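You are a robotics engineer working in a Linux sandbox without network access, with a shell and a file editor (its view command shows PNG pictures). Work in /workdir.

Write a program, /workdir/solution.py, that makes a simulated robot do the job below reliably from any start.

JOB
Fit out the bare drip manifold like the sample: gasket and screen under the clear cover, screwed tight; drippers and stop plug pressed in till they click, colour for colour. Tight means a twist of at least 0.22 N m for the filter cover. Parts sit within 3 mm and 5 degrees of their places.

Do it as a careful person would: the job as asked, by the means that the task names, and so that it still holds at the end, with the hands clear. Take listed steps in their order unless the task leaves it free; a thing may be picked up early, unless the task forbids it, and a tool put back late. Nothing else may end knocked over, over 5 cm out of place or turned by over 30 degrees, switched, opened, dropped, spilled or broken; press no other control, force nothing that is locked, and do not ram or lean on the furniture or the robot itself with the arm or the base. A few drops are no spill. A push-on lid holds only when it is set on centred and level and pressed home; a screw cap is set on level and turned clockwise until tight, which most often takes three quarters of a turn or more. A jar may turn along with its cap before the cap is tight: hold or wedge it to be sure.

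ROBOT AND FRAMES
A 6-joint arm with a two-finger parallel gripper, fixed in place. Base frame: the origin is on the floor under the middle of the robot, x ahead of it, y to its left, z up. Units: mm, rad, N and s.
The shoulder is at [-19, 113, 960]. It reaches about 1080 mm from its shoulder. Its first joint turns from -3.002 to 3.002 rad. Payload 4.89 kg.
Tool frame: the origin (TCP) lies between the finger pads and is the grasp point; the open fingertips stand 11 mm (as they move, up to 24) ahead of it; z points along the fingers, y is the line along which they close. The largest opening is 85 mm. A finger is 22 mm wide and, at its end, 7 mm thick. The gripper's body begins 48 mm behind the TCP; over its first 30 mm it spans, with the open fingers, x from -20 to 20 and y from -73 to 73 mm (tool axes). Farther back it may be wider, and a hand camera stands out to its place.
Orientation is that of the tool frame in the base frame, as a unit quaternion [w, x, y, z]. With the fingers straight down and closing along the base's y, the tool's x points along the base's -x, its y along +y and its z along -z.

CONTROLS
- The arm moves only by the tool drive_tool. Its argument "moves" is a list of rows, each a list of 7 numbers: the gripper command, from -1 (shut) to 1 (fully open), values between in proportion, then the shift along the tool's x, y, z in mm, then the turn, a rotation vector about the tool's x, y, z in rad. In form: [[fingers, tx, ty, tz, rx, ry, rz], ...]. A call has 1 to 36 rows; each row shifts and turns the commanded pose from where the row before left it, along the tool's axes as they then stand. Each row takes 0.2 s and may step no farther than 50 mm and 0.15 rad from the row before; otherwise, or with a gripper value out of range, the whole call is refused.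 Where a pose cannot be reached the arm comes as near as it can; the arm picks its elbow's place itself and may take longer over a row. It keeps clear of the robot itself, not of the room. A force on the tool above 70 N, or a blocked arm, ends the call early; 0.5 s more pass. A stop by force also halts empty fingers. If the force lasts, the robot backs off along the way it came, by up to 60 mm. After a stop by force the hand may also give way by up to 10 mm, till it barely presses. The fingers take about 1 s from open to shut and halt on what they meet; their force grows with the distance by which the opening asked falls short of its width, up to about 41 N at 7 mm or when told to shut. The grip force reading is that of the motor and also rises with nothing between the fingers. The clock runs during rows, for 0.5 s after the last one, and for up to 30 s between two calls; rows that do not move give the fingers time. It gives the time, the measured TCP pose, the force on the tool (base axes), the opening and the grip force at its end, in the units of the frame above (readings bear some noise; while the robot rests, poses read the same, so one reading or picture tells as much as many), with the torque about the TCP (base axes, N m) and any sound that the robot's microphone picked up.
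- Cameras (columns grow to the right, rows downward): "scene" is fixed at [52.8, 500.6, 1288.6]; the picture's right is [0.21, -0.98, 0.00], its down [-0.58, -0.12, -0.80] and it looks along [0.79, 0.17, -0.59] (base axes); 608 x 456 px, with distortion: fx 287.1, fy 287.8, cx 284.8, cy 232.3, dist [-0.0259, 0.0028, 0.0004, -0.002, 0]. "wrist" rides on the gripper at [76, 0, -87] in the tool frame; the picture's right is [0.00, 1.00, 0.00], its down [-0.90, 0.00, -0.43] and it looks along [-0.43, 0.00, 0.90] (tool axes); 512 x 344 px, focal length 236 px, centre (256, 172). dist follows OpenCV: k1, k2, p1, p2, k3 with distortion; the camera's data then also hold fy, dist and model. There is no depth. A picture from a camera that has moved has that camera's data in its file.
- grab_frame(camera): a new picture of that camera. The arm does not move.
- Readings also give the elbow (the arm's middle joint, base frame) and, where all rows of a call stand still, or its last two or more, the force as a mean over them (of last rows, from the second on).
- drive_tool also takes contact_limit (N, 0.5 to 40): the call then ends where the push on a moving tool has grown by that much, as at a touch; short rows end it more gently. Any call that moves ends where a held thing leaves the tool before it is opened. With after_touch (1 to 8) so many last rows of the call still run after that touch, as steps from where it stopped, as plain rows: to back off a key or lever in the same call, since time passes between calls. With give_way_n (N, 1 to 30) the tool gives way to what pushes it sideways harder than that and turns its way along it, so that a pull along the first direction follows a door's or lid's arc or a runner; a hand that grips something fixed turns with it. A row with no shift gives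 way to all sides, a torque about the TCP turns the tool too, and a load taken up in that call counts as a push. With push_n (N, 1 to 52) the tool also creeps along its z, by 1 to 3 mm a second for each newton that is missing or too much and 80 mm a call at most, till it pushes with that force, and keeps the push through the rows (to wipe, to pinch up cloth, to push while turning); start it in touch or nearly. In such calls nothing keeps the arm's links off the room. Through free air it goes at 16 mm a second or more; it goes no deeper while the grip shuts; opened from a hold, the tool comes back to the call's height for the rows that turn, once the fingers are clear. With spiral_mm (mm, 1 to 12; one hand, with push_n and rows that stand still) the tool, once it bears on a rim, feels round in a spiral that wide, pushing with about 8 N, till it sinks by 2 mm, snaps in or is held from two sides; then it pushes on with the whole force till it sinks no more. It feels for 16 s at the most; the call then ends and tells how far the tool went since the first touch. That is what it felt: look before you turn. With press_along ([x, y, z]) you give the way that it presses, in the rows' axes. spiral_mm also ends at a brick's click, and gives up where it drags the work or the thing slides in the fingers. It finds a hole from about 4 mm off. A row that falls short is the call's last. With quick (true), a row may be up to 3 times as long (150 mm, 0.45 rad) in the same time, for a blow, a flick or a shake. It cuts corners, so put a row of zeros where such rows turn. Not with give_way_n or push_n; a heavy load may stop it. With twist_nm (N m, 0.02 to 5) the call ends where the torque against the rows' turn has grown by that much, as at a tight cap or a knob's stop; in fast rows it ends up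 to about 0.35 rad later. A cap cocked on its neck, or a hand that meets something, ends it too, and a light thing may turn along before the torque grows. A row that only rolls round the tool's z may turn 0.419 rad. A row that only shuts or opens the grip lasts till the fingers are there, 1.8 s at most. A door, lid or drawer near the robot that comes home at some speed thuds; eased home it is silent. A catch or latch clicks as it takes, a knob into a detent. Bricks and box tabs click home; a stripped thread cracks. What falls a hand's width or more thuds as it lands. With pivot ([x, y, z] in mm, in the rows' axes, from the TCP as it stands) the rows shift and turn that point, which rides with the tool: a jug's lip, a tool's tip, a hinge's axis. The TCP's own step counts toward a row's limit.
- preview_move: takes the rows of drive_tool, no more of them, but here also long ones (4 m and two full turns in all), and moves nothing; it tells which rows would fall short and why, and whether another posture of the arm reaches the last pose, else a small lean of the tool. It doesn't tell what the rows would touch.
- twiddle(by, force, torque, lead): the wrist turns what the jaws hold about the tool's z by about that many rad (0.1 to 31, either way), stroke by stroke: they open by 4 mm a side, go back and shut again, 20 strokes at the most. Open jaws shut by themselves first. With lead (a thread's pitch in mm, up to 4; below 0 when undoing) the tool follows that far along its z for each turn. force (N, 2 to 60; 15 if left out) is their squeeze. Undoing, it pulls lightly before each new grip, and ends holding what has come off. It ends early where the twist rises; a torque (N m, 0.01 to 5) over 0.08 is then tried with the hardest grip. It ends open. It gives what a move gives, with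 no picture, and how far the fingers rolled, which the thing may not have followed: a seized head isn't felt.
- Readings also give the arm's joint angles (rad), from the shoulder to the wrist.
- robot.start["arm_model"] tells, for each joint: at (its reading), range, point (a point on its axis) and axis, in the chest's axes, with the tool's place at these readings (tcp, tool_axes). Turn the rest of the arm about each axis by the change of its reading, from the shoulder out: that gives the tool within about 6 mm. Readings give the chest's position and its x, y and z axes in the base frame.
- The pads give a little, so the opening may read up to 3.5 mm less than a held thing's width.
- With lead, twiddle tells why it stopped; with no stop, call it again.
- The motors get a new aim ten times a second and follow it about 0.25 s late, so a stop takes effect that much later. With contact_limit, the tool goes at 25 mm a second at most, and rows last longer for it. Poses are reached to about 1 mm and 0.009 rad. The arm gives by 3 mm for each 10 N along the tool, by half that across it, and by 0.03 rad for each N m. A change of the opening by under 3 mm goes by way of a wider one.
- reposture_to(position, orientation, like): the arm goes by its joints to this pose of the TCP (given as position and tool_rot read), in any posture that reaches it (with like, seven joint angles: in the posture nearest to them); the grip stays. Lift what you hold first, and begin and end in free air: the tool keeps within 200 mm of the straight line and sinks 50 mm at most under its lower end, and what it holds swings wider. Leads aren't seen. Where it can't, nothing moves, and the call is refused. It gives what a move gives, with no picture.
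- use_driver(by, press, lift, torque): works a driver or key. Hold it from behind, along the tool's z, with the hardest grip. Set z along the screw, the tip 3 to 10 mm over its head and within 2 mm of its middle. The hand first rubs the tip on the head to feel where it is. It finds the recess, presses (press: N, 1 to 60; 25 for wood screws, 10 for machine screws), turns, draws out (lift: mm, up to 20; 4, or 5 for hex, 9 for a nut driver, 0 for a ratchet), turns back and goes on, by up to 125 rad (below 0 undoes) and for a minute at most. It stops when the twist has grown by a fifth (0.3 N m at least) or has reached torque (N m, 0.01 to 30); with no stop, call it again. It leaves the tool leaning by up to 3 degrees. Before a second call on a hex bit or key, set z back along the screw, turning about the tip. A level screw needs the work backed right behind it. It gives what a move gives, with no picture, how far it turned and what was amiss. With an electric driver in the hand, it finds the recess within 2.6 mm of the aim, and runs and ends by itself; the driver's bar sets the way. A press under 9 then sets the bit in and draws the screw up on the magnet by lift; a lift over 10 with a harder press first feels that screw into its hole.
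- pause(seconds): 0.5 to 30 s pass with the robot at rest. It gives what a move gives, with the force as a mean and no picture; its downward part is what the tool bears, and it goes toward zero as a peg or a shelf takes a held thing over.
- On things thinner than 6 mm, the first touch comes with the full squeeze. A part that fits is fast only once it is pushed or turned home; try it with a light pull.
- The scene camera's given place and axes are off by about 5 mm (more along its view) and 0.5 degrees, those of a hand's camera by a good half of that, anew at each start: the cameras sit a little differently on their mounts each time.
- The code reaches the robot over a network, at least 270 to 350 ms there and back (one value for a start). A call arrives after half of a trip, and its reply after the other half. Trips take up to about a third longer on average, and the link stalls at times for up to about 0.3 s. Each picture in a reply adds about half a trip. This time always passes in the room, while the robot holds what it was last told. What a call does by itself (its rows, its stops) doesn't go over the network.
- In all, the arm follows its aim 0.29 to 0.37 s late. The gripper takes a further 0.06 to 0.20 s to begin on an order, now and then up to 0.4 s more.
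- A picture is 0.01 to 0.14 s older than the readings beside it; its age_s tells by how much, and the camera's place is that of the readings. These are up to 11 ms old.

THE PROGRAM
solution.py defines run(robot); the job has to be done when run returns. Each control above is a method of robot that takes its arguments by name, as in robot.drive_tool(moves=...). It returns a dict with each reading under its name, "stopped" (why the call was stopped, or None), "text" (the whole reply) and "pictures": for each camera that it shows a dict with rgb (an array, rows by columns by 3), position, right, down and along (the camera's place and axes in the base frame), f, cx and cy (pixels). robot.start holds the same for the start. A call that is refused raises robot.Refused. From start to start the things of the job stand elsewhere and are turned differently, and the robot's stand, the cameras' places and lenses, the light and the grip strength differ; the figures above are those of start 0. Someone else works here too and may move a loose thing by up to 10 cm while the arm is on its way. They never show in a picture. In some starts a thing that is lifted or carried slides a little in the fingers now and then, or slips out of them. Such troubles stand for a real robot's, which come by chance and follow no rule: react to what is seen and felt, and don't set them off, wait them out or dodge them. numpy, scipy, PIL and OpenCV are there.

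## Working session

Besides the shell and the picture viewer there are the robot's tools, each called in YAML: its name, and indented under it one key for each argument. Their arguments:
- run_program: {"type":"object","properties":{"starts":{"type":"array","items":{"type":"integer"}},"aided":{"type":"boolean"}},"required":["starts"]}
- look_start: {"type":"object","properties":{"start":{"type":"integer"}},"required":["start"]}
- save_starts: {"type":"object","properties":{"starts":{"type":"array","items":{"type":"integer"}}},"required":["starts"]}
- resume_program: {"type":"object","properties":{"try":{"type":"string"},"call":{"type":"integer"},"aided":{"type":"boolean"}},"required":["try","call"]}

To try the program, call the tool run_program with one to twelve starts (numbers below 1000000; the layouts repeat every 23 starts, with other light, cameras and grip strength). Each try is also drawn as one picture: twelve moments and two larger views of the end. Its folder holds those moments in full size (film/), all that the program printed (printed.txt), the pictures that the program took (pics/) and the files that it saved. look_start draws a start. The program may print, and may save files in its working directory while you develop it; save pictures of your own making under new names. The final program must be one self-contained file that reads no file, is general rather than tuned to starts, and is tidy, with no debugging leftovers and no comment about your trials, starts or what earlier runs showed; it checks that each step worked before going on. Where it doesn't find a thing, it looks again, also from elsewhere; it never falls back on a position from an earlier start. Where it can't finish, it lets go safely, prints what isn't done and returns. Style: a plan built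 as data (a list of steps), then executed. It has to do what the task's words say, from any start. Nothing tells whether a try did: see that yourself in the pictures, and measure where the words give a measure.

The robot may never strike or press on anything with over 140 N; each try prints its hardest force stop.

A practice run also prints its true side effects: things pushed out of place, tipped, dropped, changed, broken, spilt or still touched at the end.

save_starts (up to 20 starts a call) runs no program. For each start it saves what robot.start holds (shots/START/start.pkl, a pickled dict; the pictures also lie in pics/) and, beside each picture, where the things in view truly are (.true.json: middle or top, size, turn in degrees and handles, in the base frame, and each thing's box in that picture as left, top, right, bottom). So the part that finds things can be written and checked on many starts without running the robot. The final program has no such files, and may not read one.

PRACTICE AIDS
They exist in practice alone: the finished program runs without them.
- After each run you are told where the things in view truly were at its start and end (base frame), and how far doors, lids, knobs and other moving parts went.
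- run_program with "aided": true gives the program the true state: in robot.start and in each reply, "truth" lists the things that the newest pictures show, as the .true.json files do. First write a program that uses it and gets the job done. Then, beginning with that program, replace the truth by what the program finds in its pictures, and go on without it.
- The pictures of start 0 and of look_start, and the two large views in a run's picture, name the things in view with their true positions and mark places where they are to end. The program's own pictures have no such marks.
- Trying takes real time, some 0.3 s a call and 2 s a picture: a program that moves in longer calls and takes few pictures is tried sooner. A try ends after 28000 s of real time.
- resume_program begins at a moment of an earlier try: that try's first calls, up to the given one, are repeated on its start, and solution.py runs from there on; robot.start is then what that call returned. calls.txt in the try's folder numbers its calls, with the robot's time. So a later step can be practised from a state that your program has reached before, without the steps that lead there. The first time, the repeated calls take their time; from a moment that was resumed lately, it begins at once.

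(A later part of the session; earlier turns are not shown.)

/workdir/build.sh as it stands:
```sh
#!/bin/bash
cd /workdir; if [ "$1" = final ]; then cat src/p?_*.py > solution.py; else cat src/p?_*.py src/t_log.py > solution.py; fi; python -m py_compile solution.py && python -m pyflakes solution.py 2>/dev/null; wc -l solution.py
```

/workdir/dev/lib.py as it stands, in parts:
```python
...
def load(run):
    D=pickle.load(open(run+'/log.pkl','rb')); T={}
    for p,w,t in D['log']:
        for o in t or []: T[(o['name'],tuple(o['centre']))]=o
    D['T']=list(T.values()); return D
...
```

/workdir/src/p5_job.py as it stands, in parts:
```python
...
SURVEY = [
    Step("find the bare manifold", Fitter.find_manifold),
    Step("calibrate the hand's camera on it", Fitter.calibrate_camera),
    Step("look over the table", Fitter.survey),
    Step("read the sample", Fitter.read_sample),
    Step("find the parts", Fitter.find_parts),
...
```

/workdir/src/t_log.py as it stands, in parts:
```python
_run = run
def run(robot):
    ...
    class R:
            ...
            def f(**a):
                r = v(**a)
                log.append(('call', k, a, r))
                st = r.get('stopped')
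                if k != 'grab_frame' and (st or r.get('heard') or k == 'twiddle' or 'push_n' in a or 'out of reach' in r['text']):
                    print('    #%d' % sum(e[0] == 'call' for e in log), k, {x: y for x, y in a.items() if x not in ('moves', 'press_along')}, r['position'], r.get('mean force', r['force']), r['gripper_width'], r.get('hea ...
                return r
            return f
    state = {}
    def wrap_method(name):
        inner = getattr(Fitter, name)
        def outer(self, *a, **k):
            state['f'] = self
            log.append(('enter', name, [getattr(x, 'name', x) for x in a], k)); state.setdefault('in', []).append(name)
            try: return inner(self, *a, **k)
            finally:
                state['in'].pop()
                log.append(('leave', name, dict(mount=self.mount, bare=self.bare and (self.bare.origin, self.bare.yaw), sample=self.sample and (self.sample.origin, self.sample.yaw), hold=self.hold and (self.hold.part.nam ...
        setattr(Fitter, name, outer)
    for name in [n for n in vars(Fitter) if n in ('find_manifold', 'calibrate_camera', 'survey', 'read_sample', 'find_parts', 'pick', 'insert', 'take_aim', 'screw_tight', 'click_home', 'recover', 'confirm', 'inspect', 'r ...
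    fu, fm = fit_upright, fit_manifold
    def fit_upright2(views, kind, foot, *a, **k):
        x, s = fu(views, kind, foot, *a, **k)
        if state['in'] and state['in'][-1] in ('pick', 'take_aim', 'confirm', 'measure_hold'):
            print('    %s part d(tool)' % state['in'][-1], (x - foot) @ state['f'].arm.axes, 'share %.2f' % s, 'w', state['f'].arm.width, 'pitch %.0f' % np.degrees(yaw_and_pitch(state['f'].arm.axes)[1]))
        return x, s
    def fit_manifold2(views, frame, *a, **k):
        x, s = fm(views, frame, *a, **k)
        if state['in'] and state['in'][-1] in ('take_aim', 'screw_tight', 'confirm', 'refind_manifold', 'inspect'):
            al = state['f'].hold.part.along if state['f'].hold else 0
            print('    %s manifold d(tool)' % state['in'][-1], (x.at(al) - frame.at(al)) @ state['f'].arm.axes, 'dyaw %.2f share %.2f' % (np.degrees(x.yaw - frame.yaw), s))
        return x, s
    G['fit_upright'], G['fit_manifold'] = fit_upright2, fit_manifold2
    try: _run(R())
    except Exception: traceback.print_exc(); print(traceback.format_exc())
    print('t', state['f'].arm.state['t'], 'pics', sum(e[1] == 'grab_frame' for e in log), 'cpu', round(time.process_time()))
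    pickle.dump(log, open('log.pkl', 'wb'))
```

run_program:
  starts: [17]
  aided: true

```text
start 17: the program crashed; ended at 20 s after 12 calls; force stops 0; side effects: none; picture: runs/016_start17/film.png
truly, at the start (base frame, mm): bare drip manifold middle [386.0, -585.0, 764.0], turned -86.0 degrees; gasket middle [303.0, -379.0, 754.0], turned -174.0 degrees; filter screen middle [389.0, -428.0, 769.0], turned -121.0 degrees; filter cover middle [561.0, -346.0, 770.0], turned -154.0 degrees; dripper middle [303.0, -580.0, 762.0], turned 180.0 degrees; dripper middle [283.0, -763.0, 758.0], turned 42.0 degrees; stop plug middle [328.0, -823.0, 752.0], turned 16.0 degrees; dripper middle [303.0, -472.0, 762.0], turned 180.0 degrees; dripper middle [261.0, -518.0, 758.0], turned 88.0 degrees; dripper middle [303.0, -616.0, 762.0], turned 180.0 degrees; dripper middle [303.0, -508.0, 762.0], turned 180.0 degrees; dripper holder middle [303.0, -580.0, 747.0], turned -90.0 degrees; sample drip manifold middle [495.0, -580.0, 789.0], turned -90.0 degrees; gasket rest middle [303.0, -379.0, 746.0], turned -84.0 degrees; mouldy soil block middle [570.0, -440.0, 761.0], turned -160.0 degrees
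truly, at the end (base frame, mm): bare drip manifold middle [386.0, -585.0, 764.0], turned -86.0 degrees; gasket middle [303.0, -379.0, 754.0], turned -174.0 degrees; filter screen middle [389.0, -428.0, 769.0], turned -121.0 degrees; filter cover middle [561.0, -346.0, 770.0], turned -154.0 degrees; dripper middle [303.0, -580.0, 762.0], turned 180.0 degrees; dripper middle [283.0, -763.0, 758.0], turned 42.0 degrees; stop plug middle [328.0, -823.0, 752.0], turned 16.0 degrees; dripper middle [303.0, -472.0, 762.0], turned 180.0 degrees; dripper middle [261.0, -518.0, 758.0], turned 88.0 degrees; dripper middle [303.0, -616.0, 762.0], turned 180.0 degrees; dripper middle [303.0, -508.0, 762.0], turned 180.0 degrees; sample drip manifold middle [495.0, -580.0, 789.0], turned -90.0 degrees; dripper holder middle [303.0, -580.0, 747.0], turned -90.0 degrees; mouldy soil block middle [570.0, -440.0, 761.0], turned -160.0 degrees; gasket rest middle [303.0, -379.0, 746.0], turned -84.0 degrees; vermiculite cup middle [700.0, -530.0, 783.0], turned 180.0 degrees
Traceback (most recent call last):
  File "solution.py", line 1180, in run
    try: _run(R())
         ~~~~^^^^^
  File "solution.py", line 1131, in run
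    left = execute(fitter, SURVEY) or execute(fitter, assembly(fitter.parts))
           ~~~~~~~^^^^^^^^^^^^^^^^
  File "solution.py", line 1118, in execute
    step.action(fitter, *step.arguments)
    ~~~~~~~~~~~^^^^^^^^^^^^^^^^^^^^^^^^^
  File "solution.py", line 830, in find_manifold
    self.bare = find_bare_manifold(view, bar, self.table)
                ~~~~~~~~~~~~~~~~~~^^^^^^^^^^^^^^^^^^^^^^^
  File "solution.py", line 427, in find_bare_manifold
    fits.append(fit_manifold([view], frame_of_row(row, row[0, 2] - DECK)))
                ~~~~~~~~~~~~^^^^^^^^^^^^^^^^^^^^^^^^^^^^^^^^^^^^^^^^^^^^^
  File "solution.py", line 1175, in fit_manifold2
    if state['in'] and state['in'][-1] in ('take_aim', 'screw_tight', 'confirm', 'refind_manifold', 'inspect'):
       ~~~~~^^^^^^
KeyError: 'in'
Traceback (most recent call last):
  File "solution.py", line 1180, in run
    try: _run(R())
         ~~~~^^^^^
  File "solution.py", line 1131, in run
    left = execute(fitter, SURVEY) or execute(fitter, assembly(fitter.parts))
           ~~~~~~~^^^^^^^^^^^^^^^^
  File "solution.py", line 1118, in execute
    step.action(fitter, *step.arguments)
    ~~~~~~~~~~~^^^^^^^^^^^^^^^^^^^^^^^^^
  File "solution.py", line 830, in find_manifold
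    self.bare = find_bare_manifold(view, bar, self.table)
                ~~~~~~~~~~~~~~~~~~^^^^^^^^^^^^^^^^^^^^^^^
  File "solution.py", line 427, in find_bare_manifold
    fits.append(fit_manifold([view], frame_of_row(row, row[0, 2] - DECK)))
                ~~~~~~~~~~~~^^^^^^^^^^^^^^^^^^^^^^^^^^^^^^^^^^^^^^^^^^^^^
  File "solution.py", line 1175, in fit_manifold2
    if state['in'] and state['in'][-1] in ('take_aim', 'screw_tight', 'confirm', 'refind_manifold', 'inspect'):
       ~~~~~^^^^^^
KeyError: 'in'

Traceback (most recent call last):
  File "solution.py", line 1182, in run
    print('t', state['f'].arm.state['t'], 'pics', sum(e[1] == 'grab_frame' for e in log), 'cpu', round(time.process_time()))
               ~~~~~^^^^^
KeyError: 'f'
```

```bash
cd /workdir; python - <<'E'
s=open('src/t_log.py').read()
s=s.replace("    fu, fm = fit_upright","    for step in SURVEY: step.action = getattr(Fitter, step.action.__name__)\n    fu, fm = fit_upright").replace("state = {}","state = {'in': []}").replace("traceback.print_exc(); ","")
s=s.replace("    try: _run(R())","    out = open('trace.txt', 'w'); import builtins\n    def tee(*a, **k):\n        builtins.print(*a, file=out, flush=True)\n        if not str(a[0]).startswith(('  ', 'done')): builtins.print(*a)\n    G['print'] = tee\n    try: _run(R())")
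open('src/t_log.py','w').write(s)
E
./build.sh
```

```text
1189 solution.py
```

run_program:
  starts: [17]
  aided: true

```text
start 17: the program ran to its end; ended at 648 s after 286 calls; force stops 0; side effects: none; picture: runs/017_start17/film.png
truly, at the start (base frame, mm): bare drip manifold middle [386.0, -585.0, 764.0], turned -86.0 degrees; gasket middle [303.0, -379.0, 754.0], turned -174.0 degrees; filter screen middle [389.0, -428.0, 769.0], turned -121.0 degrees; filter cover middle [561.0, -346.0, 770.0], turned -154.0 degrees; dripper middle [303.0, -580.0, 762.0], turned 180.0 degrees; dripper middle [283.0, -763.0, 758.0], turned 42.0 degrees; stop plug middle [328.0, -823.0, 752.0], turned 16.0 degrees; dripper middle [303.0, -472.0, 762.0], turned 180.0 degrees; dripper middle [261.0, -518.0, 758.0], turned 88.0 degrees; dripper middle [303.0, -616.0, 762.0], turned 180.0 degrees; dripper middle [303.0, -508.0, 762.0], turned 180.0 degrees; dripper holder middle [303.0, -580.0, 747.0], turned -90.0 degrees; sample drip manifold middle [495.0, -580.0, 789.0], turned -90.0 degrees; gasket rest middle [303.0, -379.0, 746.0], turned -84.0 degrees; mouldy soil block middle [570.0, -440.0, 761.0], turned -160.0 degrees
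truly, at the end (base frame, mm): bare drip manifold middle [386.0, -584.0, 764.0], turned -86.0 degrees; gasket middle [376.0, -494.0, 776.0], turned -165.0 degrees; filter screen middle [377.0, -494.0, 803.0], turned -121.0 degrees; filter cover middle [376.0, -495.0, 808.0], turned -166.0 degrees; dripper middle [380.0, -550.0, 782.0], turned -7.0 degrees; dripper middle [382.0, -574.0, 782.0], turned 48.0 degrees; stop plug middle [384.0, -598.0, 776.0], turned 10.0 degrees; dripper middle [386.0, -622.0, 782.0], turned 137.0 degrees; dripper middle [387.0, -646.0, 782.0], turned 88.0 degrees; dripper middle [389.0, -670.0, 782.0], turned -174.0 degrees; dripper middle [391.0, -694.0, 782.0], turned -162.0 degrees; dripper holder middle [303.0, -580.0, 747.0], turned -91.0 degrees; sample drip manifold middle [495.0, -580.0, 789.0], turned -90.0 degrees; gasket rest middle [304.0, -379.0, 746.0], turned -84.0 degrees; mouldy soil block middle [570.0, -440.0, 761.0], turned -160.0 degrees; vermiculite cup middle [700.0, -530.0, 783.0], turned 180.0 degrees
the manifold is fitted out
t 647.5 pics 47 cpu 58
```

```bash
cd /workdir; cut -c1-220 runs/017_start17/trace.txt
```

```text
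done: find the bare manifold
done: calibrate the hand's camera on it
done: look over the table
done: read the sample
done: find the parts
done: map what stands in the way
    pick part d(tool) [0.21 0.42 0.  ] share 0.93 w 66.2 pitch 0
    take_aim part d(tool) [-0.29  0.03  0.  ] share 0.69 w 50.1 pitch -0
    take_aim manifold d(tool) [-0.16 -0.03  0.  ] dyaw 0.04 share 1.00
    take_aim part d(tool) [ 0.16 -0.2  -0.  ] share 0.61 w 50.1 pitch -0
    take_aim manifold d(tool) [-0.01 -0.1  -0.  ] dyaw -0.06 share 0.94
    #70 drive_tool {'contact_limit': 4} [377.2, -496.6, 795.4] [0.6, -0.7, 0.2] 50.1   stopped in row 13: the force on the tool changed by as much as was asked; t 
done: fit the gasket
    pick part d(tool) [-0.16  0.    0.  ] share 0.89 w 37.7 pitch 0
    take_aim part d(tool) [ 0.2  -0.14 -0.  ] share 0.70 w 20.9 pitch -1
    take_aim manifold d(tool) [0.02 0.14 0.  ] dyaw 0.03 share 0.96
    take_aim part d(tool) [ 0.08  0.33 -0.  ] share 0.78 w 20.9 pitch -0
    take_aim manifold d(tool) [ 0.18  0.17 -0.  ] dyaw -0.03 share 0.90
    #94 drive_tool {'contact_limit': 4} [376.7, -495.5, 836.7] [0.0, -0.5, 0.6] 20.9   stopped in row 13: the force on the tool changed by as much as was asked; t 
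done: fit the screen
    pick part d(tool) [-0.5  -0.01  0.  ] share 0.87 w 64.4 pitch 0
    take_aim part d(tool) [-0.5  -0.53  0.  ] share 0.70 w 43.6 pitch -0
    take_aim manifold d(tool) [-0.2  -0.14 -0.  ] dyaw 0.04 share 0.91
    take_aim part d(tool) [ 0.45  0.53 -0.  ] share 0.59 w 43.6 pitch 0
    take_aim manifold d(tool) [ 0.12  0.31 -0.  ] dyaw -0.02 share 0.94
    #117 drive_tool {'contact_limit': 4} [377.1, -497.1, 837.5] [-0.4, 0.2, -0.8] 43.6   stopped in row 8: the force on the tool changed by as much as was asked; th 
done: fit the cover
    #124 twiddle {'by': 25, 'force': 25, 'torque': 0.3, 'lead': 2} [377.1, -496.0, 836.4] [-0.1, -0.06, -0.25] 64.9  15.184  
    #125 twiddle {'by': 25, 'force': 25, 'torque': 0.3, 'lead': 2} [377.1, -495.9, 836.3] [-0.02, 0.03, 0.16] 65.1  3.91 the twist at the wrist rose to the torque asked for 
    #126 twiddle {'by': 25, 'force': 25, 'torque': 0.3, 'lead': 2} [377.2, -495.7, 836.4] [0.12, 0.04, 0.16] 64.2  0.0 the twist at the wrist rose to the torque asked for 
done: screw the cover tight
    pick part d(tool) [0.3  0.11 0.02] share 0.84 w 28.4 pitch 5
    take_aim part d(tool) [0.11 0.56 0.01] share 0.64 w 15.8 pitch 6
    take_aim manifold d(tool) [0.57 0.22 0.06] dyaw 0.36 share 1.00
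    take_aim part d(tool) [0.19 0.19 0.02] share 0.79 w 15.8 pitch 5
    take_aim manifold d(tool) [ 0.26 -0.02  0.02] dyaw 0.03 share 0.84
    #148 drive_tool {'contact_limit': 4} [390.1, -698.2, 803.1] [1.7, 0.7, 0.4] 15.8 snap   
done: fit the dripper of port 7
    pick part d(tool) [0.02 0.14 0.  ] share 0.95 w 28.4 pitch 0
    take_aim part d(tool) [0.05 0.46 0.  ] share 0.87 w 15.5 pitch 0
    take_aim manifold d(tool) [-0.38 -0.07 -0.  ] dyaw -0.02 share 0.99
    take_aim part d(tool) [0.31 0.1  0.  ] share 0.82 w 15.5 pitch 0
    take_aim manifold d(tool) [-0.01  0.07  0.  ] dyaw -0.02 share 0.89
    #169 drive_tool {'contact_limit': 4} [389.1, -672.4, 800.9] [4.9, 0.8, 0.0] 15.5 snap  stopped in row 9: the force on the tool changed by as much as was asked; th 
done: fit the dripper of port 6
    pick part d(tool) [0.3  0.22 0.  ] share 0.87 w 28.3 pitch 0
    take_aim part d(tool) [0.24 0.39 0.  ] share 0.90 w 15.4 pitch -0
    take_aim manifold d(tool) [ 0.22 -0.28 -0.  ] dyaw -0.09 share 0.99
    take_aim part d(tool) [ 0.11 -0.19  0.  ] share 0.85 w 15.4 pitch 0
    take_aim manifold d(tool) [ 0.19 -0.04  0.  ] dyaw -0.00 share 0.86
    #189 drive_tool {'contact_limit': 4} [387.3, -646.7, 798.8] [2.5, 1.3, -1.0] 15.4 snap  stopped in row 10: the force on the tool changed by as much as was asked; t 
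done: fit the dripper of port 5
    pick part d(tool) [-0.97  0.63 -0.01] share 1.00 w 28.5 pitch 0
    take_aim part d(tool) [0.02 0.86 0.  ] share 0.90 w 15.7 pitch 0
    take_aim manifold d(tool) [-0.07  0.28  0.  ] dyaw 0.06 share 0.93
    take_aim part d(tool) [-0.02 -0.39  0.  ] share 0.79 w 15.7 pitch -0
    take_aim manifold d(tool) [0.   0.06 0.  ] dyaw 0.00 share 0.88
    #214 drive_tool {'contact_limit': 4} [385.7, -622.4, 800.9] [-0.6, -0.7, -0.3] 15.7 snap  stopped in row 9: the force on the tool changed by as much as was asked; th 
done: fit the dripper of port 4
    pick part d(tool) [ 0.06  0.04 -0.  ] share 0.97 w 28.7 pitch -0
    take_aim part d(tool) [ 0.21 -0.04  0.  ] share 0.95 w 15.5 pitch 0
    take_aim manifold d(tool) [ 0.36 -0.07  0.  ] dyaw -0.27 share 0.81
    take_aim part d(tool) [-0.58  0.54 -0.01] share 0.87 w 15.5 pitch 1
    take_aim manifold d(tool) [-0.15  0.35 -0.  ] dyaw 0.06 share 0.74
    #236 drive_tool {'contact_limit': 4} [382.3, -576.4, 800.8] [-0.4, -1.2, -0.2] 15.5 snap  stopped in row 10: the force on the tool changed by as much as was asked; t 
done: fit the dripper of port 2
    pick part d(tool) [-0.05  0.5  -0.  ] share 1.00 w 28.4 pitch 0
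    take_aim part d(tool) [ 3.27 -0.92  0.02] share 0.79 w 15.7 pitch 0
    take_aim manifold d(tool) [0.42 0.21 0.  ] dyaw 0.26 share 0.94
    take_aim part d(tool) [-0.16 -0.05 -0.  ] share 0.63 w 15.7 pitch 0
    take_aim manifold d(tool) [-0.11 -0.3  -0.  ] dyaw -0.08 share 0.85
    #260 drive_tool {'contact_limit': 4} [380.2, -548.8, 800.2] [-0.7, -1.8, -2.2] 15.7 snap  stopped in row 10: the force on the tool changed by as much as was asked; t 
done: fit the dripper of port 1
    pick part d(tool) [ 0.09 -0.33  0.  ] share 0.95 w 28.5 pitch -0
    take_aim part d(tool) [ 0.17 -0.05  0.  ] share 0.67 w 15.4 pitch -0
    take_aim manifold d(tool) [ 0.31 -0.34 -0.  ] dyaw 0.11 share 0.89
    take_aim part d(tool) [-0.16  0.15  0.  ] share 0.77 w 15.4 pitch 0
    take_aim manifold d(tool) [0.29 0.11 0.  ] dyaw -0.01 share 0.87
    #284 drive_tool {'push_n': 7} [383.7, -599.9, 800.2] [2.19, 4.61, 5.94] 15.4 snap   
done: fit the stop plug
the manifold is fitted out
t 647.5 pics 47 cpu 58
```

View /workdir/runs/017_start17/film.png

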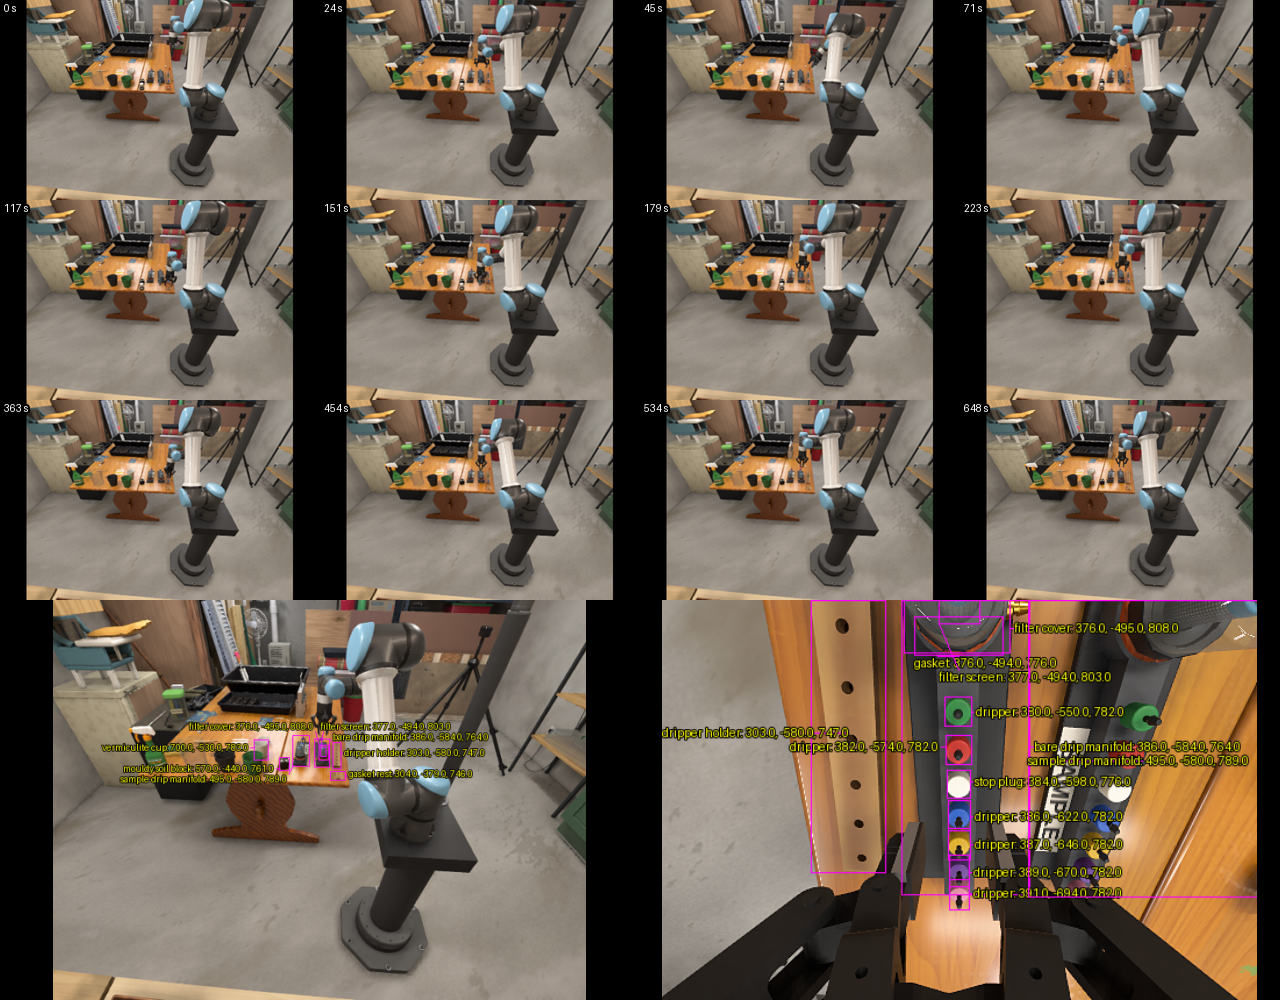

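```bash
cd /workdir/dev; python - <<'E'
import pickle
L=pickle.load(open('../runs/017_start17/log.pkl','rb'))
n=0;t=0
for e in L:
    if e[0]=='call':
        n+=1; r=e[3]
        if e[1]=='twiddle': print(r['text'][-420:].replace('\n',' | '))
        if 't' in r:
            if 126<n<152 or n<14 or 118<n<127: print(n,e[1],len(e[2].get('moves',[])),'dt %.1f'%(r['t']-t),r['position'])
            t=r['t']
    elif e[0]=='enter' and e[1]!='take_aim': print('>>',e[1],round(t),end='; ')
E
```

```text
>> find_manifold 0; 1 drive_tool 13 dt 3.6 [742.4, -352.6, 1138.7]
2 drive_tool 1 dt 1.2 [742.4, -352.6, 1139.0]
4 drive_tool 11 dt 4.8 [481.7, -623.8, 940.4]
5 drive_tool 1 dt 1.2 [481.8, -623.7, 940.7]
7 drive_tool 6 dt 3.0 [432.4, -598.4, 1131.1]
8 drive_tool 1 dt 1.3 [432.4, -598.3, 1131.4]
10 drive_tool 6 dt 3.6 [428.6, -598.9, 943.4]
11 drive_tool 1 dt 1.2 [428.6, -599.0, 943.6]
>> calibrate_camera 20; 13 drive_tool 13 dt 4.3 [381.5, -546.5, 886.0]
>> survey 49; >> read_sample 78; >> find_parts 78; >> pick 78; >> insert 119; >> pick 137; >> insert 157; >> pick 179; >> insert 201; 119 drive_tool 3 dt 1.5 [378.5, -497.6, 870.8]
>> screw_tight 220; 120 drive_tool 1 dt 1.3 [376.6, -497.9, 869.3]
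121 drive_tool 1 dt 1.3 [376.1, -495.9, 870.7]
122 drive_tool 1 dt 1.2 [377.4, -496.7, 867.9]
123 drive_tool 6 dt 2.3 [376.1, -496.2, 838.5]
 | position: [377.1, -496.0, 836.4] | tool_rot: [-0.003, 0.94, -0.34, -0.002] | force: [0.1, 0.6, -0.2] | mean force: [-0.1, -0.06, -0.25] | moment: [0.04, -0.03, 0.03] | gripper_width: 64.9 | grip_force: 0.2 | joint angles: [-1.232, 0.449, 0.0, 1.861, 2.304, 1.569, 2.604] | elbow: [129.3, -171.5, 1342.6] | chest position: [0.0, 0.0, 960.0] | chest axes: [[1.0, 0.0, 0.0], [0.0, 1.0, 0.0], [0.0, 0.0, 1.0]] | fingers rolled: 15.184 | strokes: 6
124 twiddle 0 dt 60.4 [377.1, -496.0, 836.4]
5, 0.968, 0.0] | force: [0.7, -0.3, -0.4] | mean force: [-0.02, 0.03, 0.16] | moment: [0.01, 0.03, 0.03] | gripper_width: 65.1 | grip_force: 0.0 | joint angles: [-1.232, 0.447, 0.0, 1.866, 2.314, 1.569, -0.728] | elbow: [126.2, -172.0, 1343.3] | chest position: [0.0, 0.0, 960.0] | chest axes: [[1.0, 0.0, 0.0], [0.0, 1.0, 0.0], [0.0, 0.0, 1.0]] | fingers rolled: 3.91 | strokes: 4 | stopped: the twist at the wrist rose to the torque asked for
125 twiddle 0 dt 38.9 [377.1, -495.9, 836.3]
5, 0.967, 0.0] | force: [-1.3, -0.1, -1.1] | mean force: [0.12, 0.04, 0.16] | moment: [-0.04, 0.03, 0.02] | gripper_width: 64.2 | grip_force: 0.1 | joint angles: [-1.232, 0.447, 0.0, 1.868, 2.314, 1.567, -0.716] | elbow: [126.1, -171.6, 1340.7] | chest position: [0.0, 0.0, 960.0] | chest axes: [[1.0, 0.0, 0.0], [0.0, 1.0, 0.0], [0.0, 0.0, 1.0]] | fingers rolled: 0.0 | strokes: 2 | stopped: the twist at the wrist rose to the torque asked for
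126 twiddle 0 dt 14.4 [377.2, -495.7, 836.4]
127 drive_tool 1 dt 2.0 [377.2, -495.7, 836.4]
128 drive_tool 3 dt 1.5 [378.0, -496.0, 869.6]
>> pick 343; 129 drive_tool 12 dt 5.9 [300.6, -510.1, 870.5]
130 drive_tool 9 dt 2.8 [304.6, -509.7, 826.9]
131 drive_tool 1 dt 1.3 [304.6, -509.7, 827.0]
133 drive_tool 1 dt 1.6 [301.6, -508.8, 807.2]
134 drive_tool 1 dt 1.2 [302.9, -510.8, 807.1]
135 drive_tool 11 dt 3.2 [303.1, -512.0, 783.3]
136 drive_tool 1 dt 1.6 [303.0, -512.1, 783.3]
137 drive_tool 5 dt 2.0 [302.9, -511.6, 799.9]
138 drive_tool 7 dt 2.4 [304.1, -511.7, 891.5]
>> insert 365; 139 drive_tool 6 dt 2.9 [389.8, -698.5, 888.5]
140 drive_tool 1 dt 1.1 [389.8, -698.7, 888.3]
142 drive_tool 1 dt 1.8 [389.9, -698.8, 889.0]
143 drive_tool 14 dt 3.8 [390.1, -698.3, 823.9]
144 drive_tool 1 dt 1.2 [390.2, -698.2, 823.9]
146 drive_tool 1 dt 1.7 [390.5, -698.3, 815.5]
147 drive_tool 1 dt 1.2 [389.5, -698.3, 815.7]
148 drive_tool 9 dt 2.9 [390.1, -698.2, 803.1]
>> click_home 382; 149 drive_tool 1 dt 1.8 [389.0, -698.1, 803.2]
150 drive_tool 5 dt 1.9 [391.8, -698.5, 875.3]
>> pick 385; 151 drive_tool 3 dt 4.0 [305.3, -614.4, 875.1]
>> insert 406; >> click_home 420; >> pick 424; >> insert 445; >> click_home 460; >> pick 464; >> insert 488; >> click_home 506; >> pick 510; >> insert 531; >> click_home 548; >> pick 552; >> insert 573; >> click_home 595; >> pick 599; >> insert 622; >> click_home 641; 
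```

run_program:
  starts: [46,47,48,49,50,51,52,53]
  aided: true

```text
start 46: the program ran to its end; ended at 646 s after 285 calls; force stops 0; side effects: none; picture: runs/018_start46/film.png
truly, at the start (base frame, mm): bare drip manifold middle [415.0, 662.0, 764.0], turned 93.0 degrees; gasket middle [476.0, 470.0, 754.0], turned 5.0 degrees; filter screen middle [388.0, 476.0, 769.0], turned -101.0 degrees; filter cover middle [319.0, 505.0, 770.0], turned -18.0 degrees; dripper middle [497.0, 680.0, 762.0], turned 0.0 degrees; dripper middle [485.0, 876.0, 758.0], turned 33.0 degrees; stop plug middle [317.0, 843.0, 752.0], turned -55.0 degrees; dripper middle [497.0, 572.0, 762.0], turned 0.0 degrees; dripper middle [497.0, 644.0, 762.0], turned 0.0 degrees; dripper middle [497.0, 716.0, 762.0], turned 0.0 degrees; dripper middle [538.0, 705.0, 758.0], turned -70.0 degrees; gasket rest middle [476.0, 470.0, 746.0], turned 95.0 degrees
truly, at the end (base frame, mm): bare drip manifold middle [415.0, 662.0, 764.0], turned 93.0 degrees; gasket middle [423.0, 572.0, 776.0], turned 11.0 degrees; filter screen middle [421.0, 572.0, 803.0], turned -128.0 degrees; filter cover middle [422.0, 572.0, 808.0], turned -59.0 degrees; dripper middle [419.0, 628.0, 782.0], turned -168.0 degrees; dripper middle [418.0, 652.0, 782.0], turned -153.0 degrees; stop plug middle [417.0, 676.0, 776.0], turned 125.0 degrees; dripper middle [416.0, 700.0, 782.0], turned -66.0 degrees; dripper middle [414.0, 724.0, 782.0], turned 7.0 degrees; dripper middle [413.0, 748.0, 782.0], turned 6.0 degrees; dripper middle [412.0, 772.0, 782.0], turned 8.0 degrees; dripper holder middle [496.0, 678.0, 747.0], turned 90.0 degrees; sample drip manifold middle [305.0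, 680.0, 789.0], turned 90.0 degrees; gasket rest middle [476.0, 470.0, 746.0], turned 95.0 degrees; mouldy soil block middle [230.0, 540.0, 761.0], turned 20.0 degrees; vermiculite cup middle [100.0, 630.0, 783.0], turned 0.0 degrees
the manifold is fitted out
t 645.9 pics 45 cpu 53

start 47: the program ran to its end; ended at 662 s after 288 calls; force stops 0; side effects: none; picture: runs/018_start47/film.png
truly, at the start (base frame, mm): bare drip manifold middle [292.0, 770.0, 764.0], turned 48.0 degrees; gasket middle [182.0, 568.0, 754.0], turned -47.0 degrees; filter screen middle [114.0, 615.0, 769.0], turned 12.0 degrees; filter cover middle [63.0, 660.0, 770.0], turned -101.0 degrees; dripper middle [337.0, 695.0, 762.0], turned -45.0 degrees; dripper middle [452.0, 910.0, 758.0], turned 147.0 degrees; stop plug middle [388.0, 746.0, 756.0], turned -45.0 degrees; dripper middle [357.0, 656.0, 758.0], turned -85.0 degrees; dripper middle [312.0, 670.0, 762.0], turned -45.0 degrees; dripper middle [362.0, 721.0, 762.0], turned -45.0 degrees; dripper middle [254.0, 557.0, 758.0], turned -73.0 degrees; gasket rest middle [182.0, 568.0, 746.0], turned 43.0 degrees; dripper holder middle [337.0, 695.0, 747.0], turned 45.0 degrees
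truly, at the end (base frame, mm): bare drip manifold middle [293.0, 769.0, 764.0], turned 47.0 degrees; gasket middle [233.0, 701.0, 776.0], turned -13.0 degrees; filter screen middle [233.0, 701.0, 803.0], turned -31.0 degrees; filter cover middle [234.0, 700.0, 808.0], turned -111.0 degrees; dripper middle [272.0, 742.0, 782.0], turned 134.0 degrees; dripper middle [288.0, 759.0, 782.0], turned -81.0 degrees; stop plug middle [304.0, 777.0, 776.0], turned -50.0 degrees; dripper middle [321.0, 794.0, 782.0], turned -134.0 degrees; dripper middle [337.0, 812.0, 782.0], turned -19.0 degrees; dripper middle [353.0, 830.0, 782.0], turned -45.0 degrees; dripper middle [369.0, 847.0, 782.0], turned -67.0 degrees; dripper holder middle [338.0, 694.0, 747.0], turned 45.0 degrees; sample drip manifold middle [201.0, 831.0, 789.0], turned 45.0 degrees; gasket rest middle [182.0, 568.0, 746.0], turned 43.0 degrees; mouldy soil block middle [49.0, 785.0, 761.0], turned -25.0 degrees; vermiculite cup middle [21.0, 940.0, 783.0], turned -45.0 degrees
the manifold is fitted out
t 661.7 pics 48 cpu 57

start 48: the program ran to its end; ended at 697 s after 274 calls; force stops 0; side effects: drip green is still touched; picture: runs/018_start48/film.png
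truly, at the start (base frame, mm): bare drip manifold middle [140.0, 825.0, 764.0], turned 46.0 degrees; gasket middle [45.0, 652.0, 754.0], turned -41.0 degrees; filter screen middle [12.0, 725.0, 769.0], turned 167.0 degrees; filter cover middle [-25.0, 759.0, 770.0], turned -45.0 degrees; dripper middle [209.0, 721.0, 758.0], turned 134.0 degrees; dripper middle [302.0, 982.0, 758.0], turned -99.0 degrees; stop plug middle [247.0, 817.0, 756.0], turned -45.0 degrees; dripper middle [-55.0, 799.0, 758.0], turned -25.0 degrees; dripper middle [308.0, 924.0, 758.0], turned -94.0 degrees; dripper middle [256.0, 767.0, 758.0], turned 116.0 degrees; dripper middle [120.0, 634.0, 758.0], turned -42.0 degrees; gasket rest middle [45.0, 652.0, 746.0], turned 49.0 degrees; dripper holder middle [196.0, 766.0, 747.0], turned 45.0 degrees
truly, at the end (base frame, mm): bare drip manifold middle [140.0, 825.0, 764.0], turned 46.0 degrees; gasket middle [81.0, 758.0, 776.0], turned 120.0 degrees; filter screen middle [79.0, 757.0, 803.0], turned 81.0 degrees; filter cover middle [80.0, 758.0, 808.0], turned -77.0 degrees; dripper middle [111.0, 789.0, 865.0], turned -58.0 degrees; dripper middle [135.0, 816.0, 782.0], turned 10.0 degrees; stop plug middle [247.0, 817.0, 756.0], turned -45.0 degrees; dripper middle [169.0, 850.0, 782.0], turned 130.0 degrees; dripper middle [185.0, 868.0, 782.0], turned -81.0 degrees; dripper middle [202.0, 885.0, 782.0], turned 97.0 degrees; dripper middle [218.0, 902.0, 782.0], turned -38.0 degrees; dripper holder middle [196.0, 766.0, 747.0], turned 45.0 degrees; sample drip manifold middle [60.0, 902.0, 789.0], turned 45.0 degrees; gasket rest middle [45.0, 652.0, 746.0], turned 49.0 degrees; mouldy soil block middle [-92.0, 856.0, 761.0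], turned -25.0 degrees; plastic plant pot middle [-226.0, 919.0, 785.0], turned -45.0 degrees
setback: fit the dripper of port 1: the dripper of port 1 does not go in
setback: fit the dripper of port 1: the dripper of port 1 does not go in
setback: fit the dripper of port 1: the dripper of port 1 does not go in
not done: fit the dripper of port 1; fit the stop plug
t 696.7 pics 46 cpu 55

start 49: the program ran to its end; ended at 648 s after 291 calls; force stops 0; side effects: none; picture: runs/018_start49/film.png
truly, at the start (base frame, mm): bare drip manifold middle [319.0, 797.0, 764.0], turned 48.0 degrees; gasket middle [229.0, 604.0, 754.0], turned -56.0 degrees; filter screen middle [47.0, 771.0, 769.0], turned -83.0 degrees; filter cover middle [110.0, 702.0, 770.0], turned -178.0 degrees; dripper middle [373.0, 727.0, 762.0], turned -47.0 degrees; dripper middle [520.0, 851.0, 758.0], turned -30.0 degrees; stop plug middle [425.0, 776.0, 756.0], turned -47.0 degrees; dripper middle [293.0, 653.0, 762.0], turned -47.0 degrees; dripper middle [392.0, 946.0, 758.0], turned -113.0 degrees; dripper middle [197.0, 697.0, 758.0], turned 84.0 degrees; dripper middle [320.0, 678.0, 762.0], turned -47.0 degrees; gasket rest middle [229.0, 604.0, 746.0], turned 34.0 degrees
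truly, at the end (base frame, mm): bare drip manifold middle [319.0, 797.0, 764.0], turned 48.0 degrees; gasket middle [262.0, 728.0, 776.0], turned -43.0 degrees; filter screen middle [261.0, 728.0, 803.0], turned -79.0 degrees; filter cover middle [261.0, 728.0, 808.0], turned 175.0 degrees; dripper middle [299.0, 770.0, 782.0], turned -52.0 degrees; dripper middle [315.0, 788.0, 782.0], turned 90.0 degrees; stop plug middle [331.0, 806.0, 776.0], turned -53.0 degrees; dripper middle [347.0, 824.0, 782.0], turned -77.0 degrees; dripper middle [363.0, 841.0, 782.0], turned -162.0 degrees; dripper middle [379.0, 859.0, 782.0], turned 85.0 degrees; dripper middle [395.0, 877.0, 782.0], turned -161.0 degrees; dripper holder middle [374.0, 726.0, 747.0], turned 43.0 degrees; sample drip manifold middle [237.0, 866.0, 789.0], turned 45.0 degrees; gasket rest middle [229.0, 604.0, 746.0], turned 34.0 degrees; mouldy soil block middle [85.0, 820.0, 761.0], turned -25.0 degrees; plastic plant pot middle [-49.0, 884.0, 785.0], turned -45.0 degrees
the manifold is fitted out
t 647.5 pics 45 cpu 57

start 50: the program ran to its end; ended at 677 s after 286 calls; force stops 0; side effects: none; picture: runs/018_start50/film.png
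truly, at the start (base frame, mm): bare drip manifold middle [609.0, 570.0, 764.0], turned -48.0 degrees; gasket middle [452.0, 687.0, 754.0], turned -142.0 degrees; filter screen middle [492.0, 746.0, 769.0], turned -164.0 degrees; filter cover middle [547.0, 789.0, 770.0], turned -20.0 degrees; dripper middle [767.0, 454.0, 758.0], turned 76.0 degrees; dripper middle [734.0, 387.0, 758.0], turned 133.0 degrees; stop plug middle [605.0, 460.0, 756.0], turned -135.0 degrees; dripper middle [477.0, 588.0, 762.0], turned -135.0 degrees; dripper middle [486.0, 518.0, 758.0], turned 114.0 degrees; dripper middle [669.0, 394.0, 758.0], turned -156.0 degrees; dripper middle [424.0, 601.0, 758.0], turned -7.0 degrees; dripper holder middle [554.0, 511.0, 747.0], turned -45.0 degrees
truly, at the end (base frame, mm): bare drip manifold middle [608.0, 569.0, 764.0], turned -48.0 degrees; gasket middle [545.0, 634.0, 776.0], turned -101.0 degrees; filter screen middle [546.0, 633.0, 803.0], turned 106.0 degrees; filter cover middle [545.0, 634.0, 808.0], turned -78.0 degrees; dripper middle [583.0, 592.0, 782.0], turned -127.0 degrees; dripper middle [599.0, 575.0, 782.0], turned 127.0 degrees; stop plug middle [615.0, 557.0, 776.0], turned -160.0 degrees; dripper middle [631.0, 539.0, 782.0], turned 171.0 degrees; dripper middle [647.0, 521.0, 782.0], turned -78.0 degrees; dripper middle [663.0, 503.0, 782.0], turned 18.0 degrees; dripper middle [679.0, 485.0, 782.0], turned 119.0 degrees; dripper holder middle [554.0, 512.0, 747.0], turned -45.0 degrees; sample drip manifold middle [689.0, 647.0, 789.0], turned -45.0 degrees; gasket rest middle [452.0, 687.0, 746.0], turned -52.0 degrees; mouldy soil block middle [643.0, 799.0, 761.0], turned -115.0 degrees; vermiculite cup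 middle [799.0, 827.0, 783.0], turned -135.0 degrees
the manifold is fitted out
t 676.6 pics 45 cpu 56

start 51: the program ran to its end; ended at 683 s after 300 calls; force stops 0; side effects: none; picture: runs/018_start51/film.png
truly, at the start (base frame, mm): bare drip manifold middle [210.0, 828.0, 764.0], turned 41.0 degrees; gasket middle [113.0, 644.0, 754.0], turned -48.0 degrees; filter screen middle [142.0, 586.0, 769.0], turned -2.0 degrees; filter cover middle [-6.0, 746.0, 770.0], turned -63.0 degrees; dripper middle [266.0, 766.0, 762.0], turned -45.0 degrees; dripper middle [390.0, 871.0, 758.0], turned -155.0 degrees; stop plug middle [323.0, 932.0, 752.0], turned 179.0 degrees; dripper middle [82.0, 734.0, 758.0], turned -65.0 degrees; dripper middle [241.0, 740.0, 762.0], turned -45.0 degrees; dripper middle [202.0, 644.0, 758.0], turned 151.0 degrees; dripper middle [215.0, 715.0, 762.0], turned -45.0 degrees; gasket rest middle [113.0, 644.0, 746.0], turned 42.0 degrees; mouldy soil block middle [-22.0, 856.0, 761.0], turned -25.0 degrees
truly, at the end (base frame, mm): bare drip manifold middle [210.0, 827.0, 764.0], turned 41.0 degrees; gasket middle [144.0, 766.0, 776.0], turned -67.0 degrees; filter screen middle [142.0, 765.0, 803.0], turned -3.0 degrees; filter cover middle [144.0, 766.0, 808.0], turned -65.0 degrees; dripper middle [186.0, 802.0, 782.0], turned 122.0 degrees; dripper middle [204.0, 818.0, 782.0], turned -5.0 degrees; stop plug middle [222.0, 834.0, 776.0], turned 173.0 degrees; dripper middle [240.0, 850.0, 782.0], turned -65.0 degrees; dripper middle [258.0, 865.0, 782.0], turned -45.0 degrees; dripper middle [277.0, 881.0, 782.0], turned -41.0 degrees; dripper middle [295.0, 897.0, 782.0], turned -165.0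 degrees; dripper holder middle [265.0, 767.0, 747.0], turned 44.0 degrees; sample drip manifold middle [130.0, 902.0, 789.0], turned 45.0 degrees; vermiculite cup middle [-50.0, 1011.0, 783.0], turned -45.0 degrees; seed dish middle [49.0, 1138.0, 753.0], turned -45.0 degrees; plastic plant pot middle [-156.0, 919.0, 785.0], turned -45.0 degrees
the manifold is fitted out
t 682.5 pics 48 cpu 58

start 52: the program ran to its end; ended at 613 s after 272 calls; force stops 0; side effects: none; picture: runs/018_start52/film.png
truly, at the start (base frame, mm): bare drip manifold middle [432.0, 530.0, 764.0], turned 0.0 degrees; gasket middle [241.0, 453.0, 754.0], turned -91.0 degrees; filter screen middle [206.0, 760.0, 769.0], turned -136.0 degrees; filter cover middle [219.0, 620.0, 770.0], turned 60.0 degrees; dripper middle [277.0, 601.0, 758.0], turned -172.0 degrees; dripper middle [601.0, 441.0, 758.0], turned 53.0 degrees; stop plug middle [502.0, 453.0, 756.0], turned -90.0 degrees; dripper middle [322.0, 453.0, 762.0], turned -90.0 degrees; dripper middle [607.0, 558.0, 758.0], turned 119.0 degrees; dripper middle [351.0, 411.0, 758.0], turned -3.0 degrees; dripper middle [274.0, 555.0, 758.0], turned -167.0 degrees; dripper holder middle [430.0, 453.0, 747.0], turned 0.0 degrees; gasket rest middle [241.0, 453.0, 746.0], turned -1.0 degrees
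truly, at the end (base frame, mm): bare drip manifold middle [432.0, 529.0, 764.0], turned 0.0 degrees; gasket middle [342.0, 527.0, 776.0], turned -91.0 degrees; filter screen middle [342.0, 527.0, 803.0], turned 169.0 degrees; filter cover middle [342.0, 527.0, 808.0], turned 76.0 degrees; dripper middle [398.0, 526.0, 782.0], turned 9.0 degrees; dripper middle [422.0, 526.0, 782.0], turned 53.0 degrees; stop plug middle [446.0, 526.0, 776.0], turned -79.0 degrees; dripper middle [470.0, 526.0, 782.0], turned -138.0 degrees; dripper middle [494.0, 526.0, 782.0], turned 107.0 degrees; dripper middle [518.0, 526.0, 782.0], turned 8.0 degrees; dripper middle [542.0, 525.0, 782.0], turned -149.0 degrees; dripper holder middle [429.0, 454.0, 747.0], turned 0.0 degrees; sample drip manifold middle [430.0, 645.0, 789.0], turned 0.0 degrees; gasket rest middle [241.0, 453.0, 746.0], turned -1.0 degrees; mouldy soil block middle [290.0, 720.0, 761.0], turned -70.0 degrees; vermiculite cup middle [380.0, 850.0, 783.0], turned -90.0 degrees
the manifold is fitted out
t 613.2 pics 45 cpu 57

start 53: the program ran to its end; ended at 613 s after 274 calls; force stops 0; side effects: none; picture: runs/018_start53/film.png
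truly, at the start (base frame, mm): bare drip manifold middle [535.0, 537.0, 764.0], turned -2.0 degrees; gasket middle [353.0, 461.0, 754.0], turned -81.0 degrees; filter screen middle [330.0, 537.0, 769.0], turned 115.0 degrees; filter cover middle [336.0, 632.0, 770.0], turned -107.0 degrees; dripper middle [760.0, 459.0, 758.0], turned 69.0 degrees; dripper middle [638.0, 453.0, 762.0], turned -90.0 degrees; stop plug middle [732.0, 535.0, 752.0], turned 14.0 degrees; dripper middle [430.0, 412.0, 758.0], turned 119.0 degrees; dripper middle [379.0, 561.0, 758.0], turned 71.0 degrees; dripper middle [693.0, 512.0, 758.0], turned -179.0 degrees; dripper middle [458.0, 453.0, 762.0], turned -90.0 degrees; dripper holder middle [530.0, 453.0, 747.0], turned 0.0 degrees; gasket rest middle [353.0, 461.0, 746.0], turned 9.0 degrees; sample drip manifold middle [530.0, 645.0, 789.0], turned 0.0 degrees
truly, at the end (base frame, mm): bare drip manifold middle [536.0, 536.0, 764.0], turned -1.0 degrees; gasket middle [446.0, 534.0, 776.0], turned -62.0 degrees; filter screen middle [446.0, 535.0, 803.0], turned 118.0 degrees; filter cover middle [445.0, 534.0, 808.0], turned -107.0 degrees; dripper middle [501.0, 533.0, 782.0], turned -123.0 degrees; dripper middle [525.0, 533.0, 782.0], turned -84.0 degrees; stop plug middle [549.0, 533.0, 776.0], turned 2.0 degrees; dripper middle [573.0, 532.0, 782.0], turned 107.0 degrees; dripper middle [597.0, 532.0, 782.0], turned 65.0 degrees; dripper middle [621.0, 531.0, 782.0], turned 175.0 degrees; dripper middle [645.0, 531.0, 782.0], turned -144.0 degrees; dripper holder middle [530.0, 453.0, 747.0], turned 0.0 degrees; sample drip manifold middle [530.0, 645.0, 789.0], turned 0.0 degrees; gasket rest middle [353.0, 461.0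, 746.0], turned 9.0 degrees; mouldy soil block middle [390.0, 720.0, 761.0], turned -70.0 degrees; vermiculite cup middle [480.0, 850.0, 783.0], turned -90.0 degrees
the manifold is fitted out
t 612.9 pics 45 cpu 57
```

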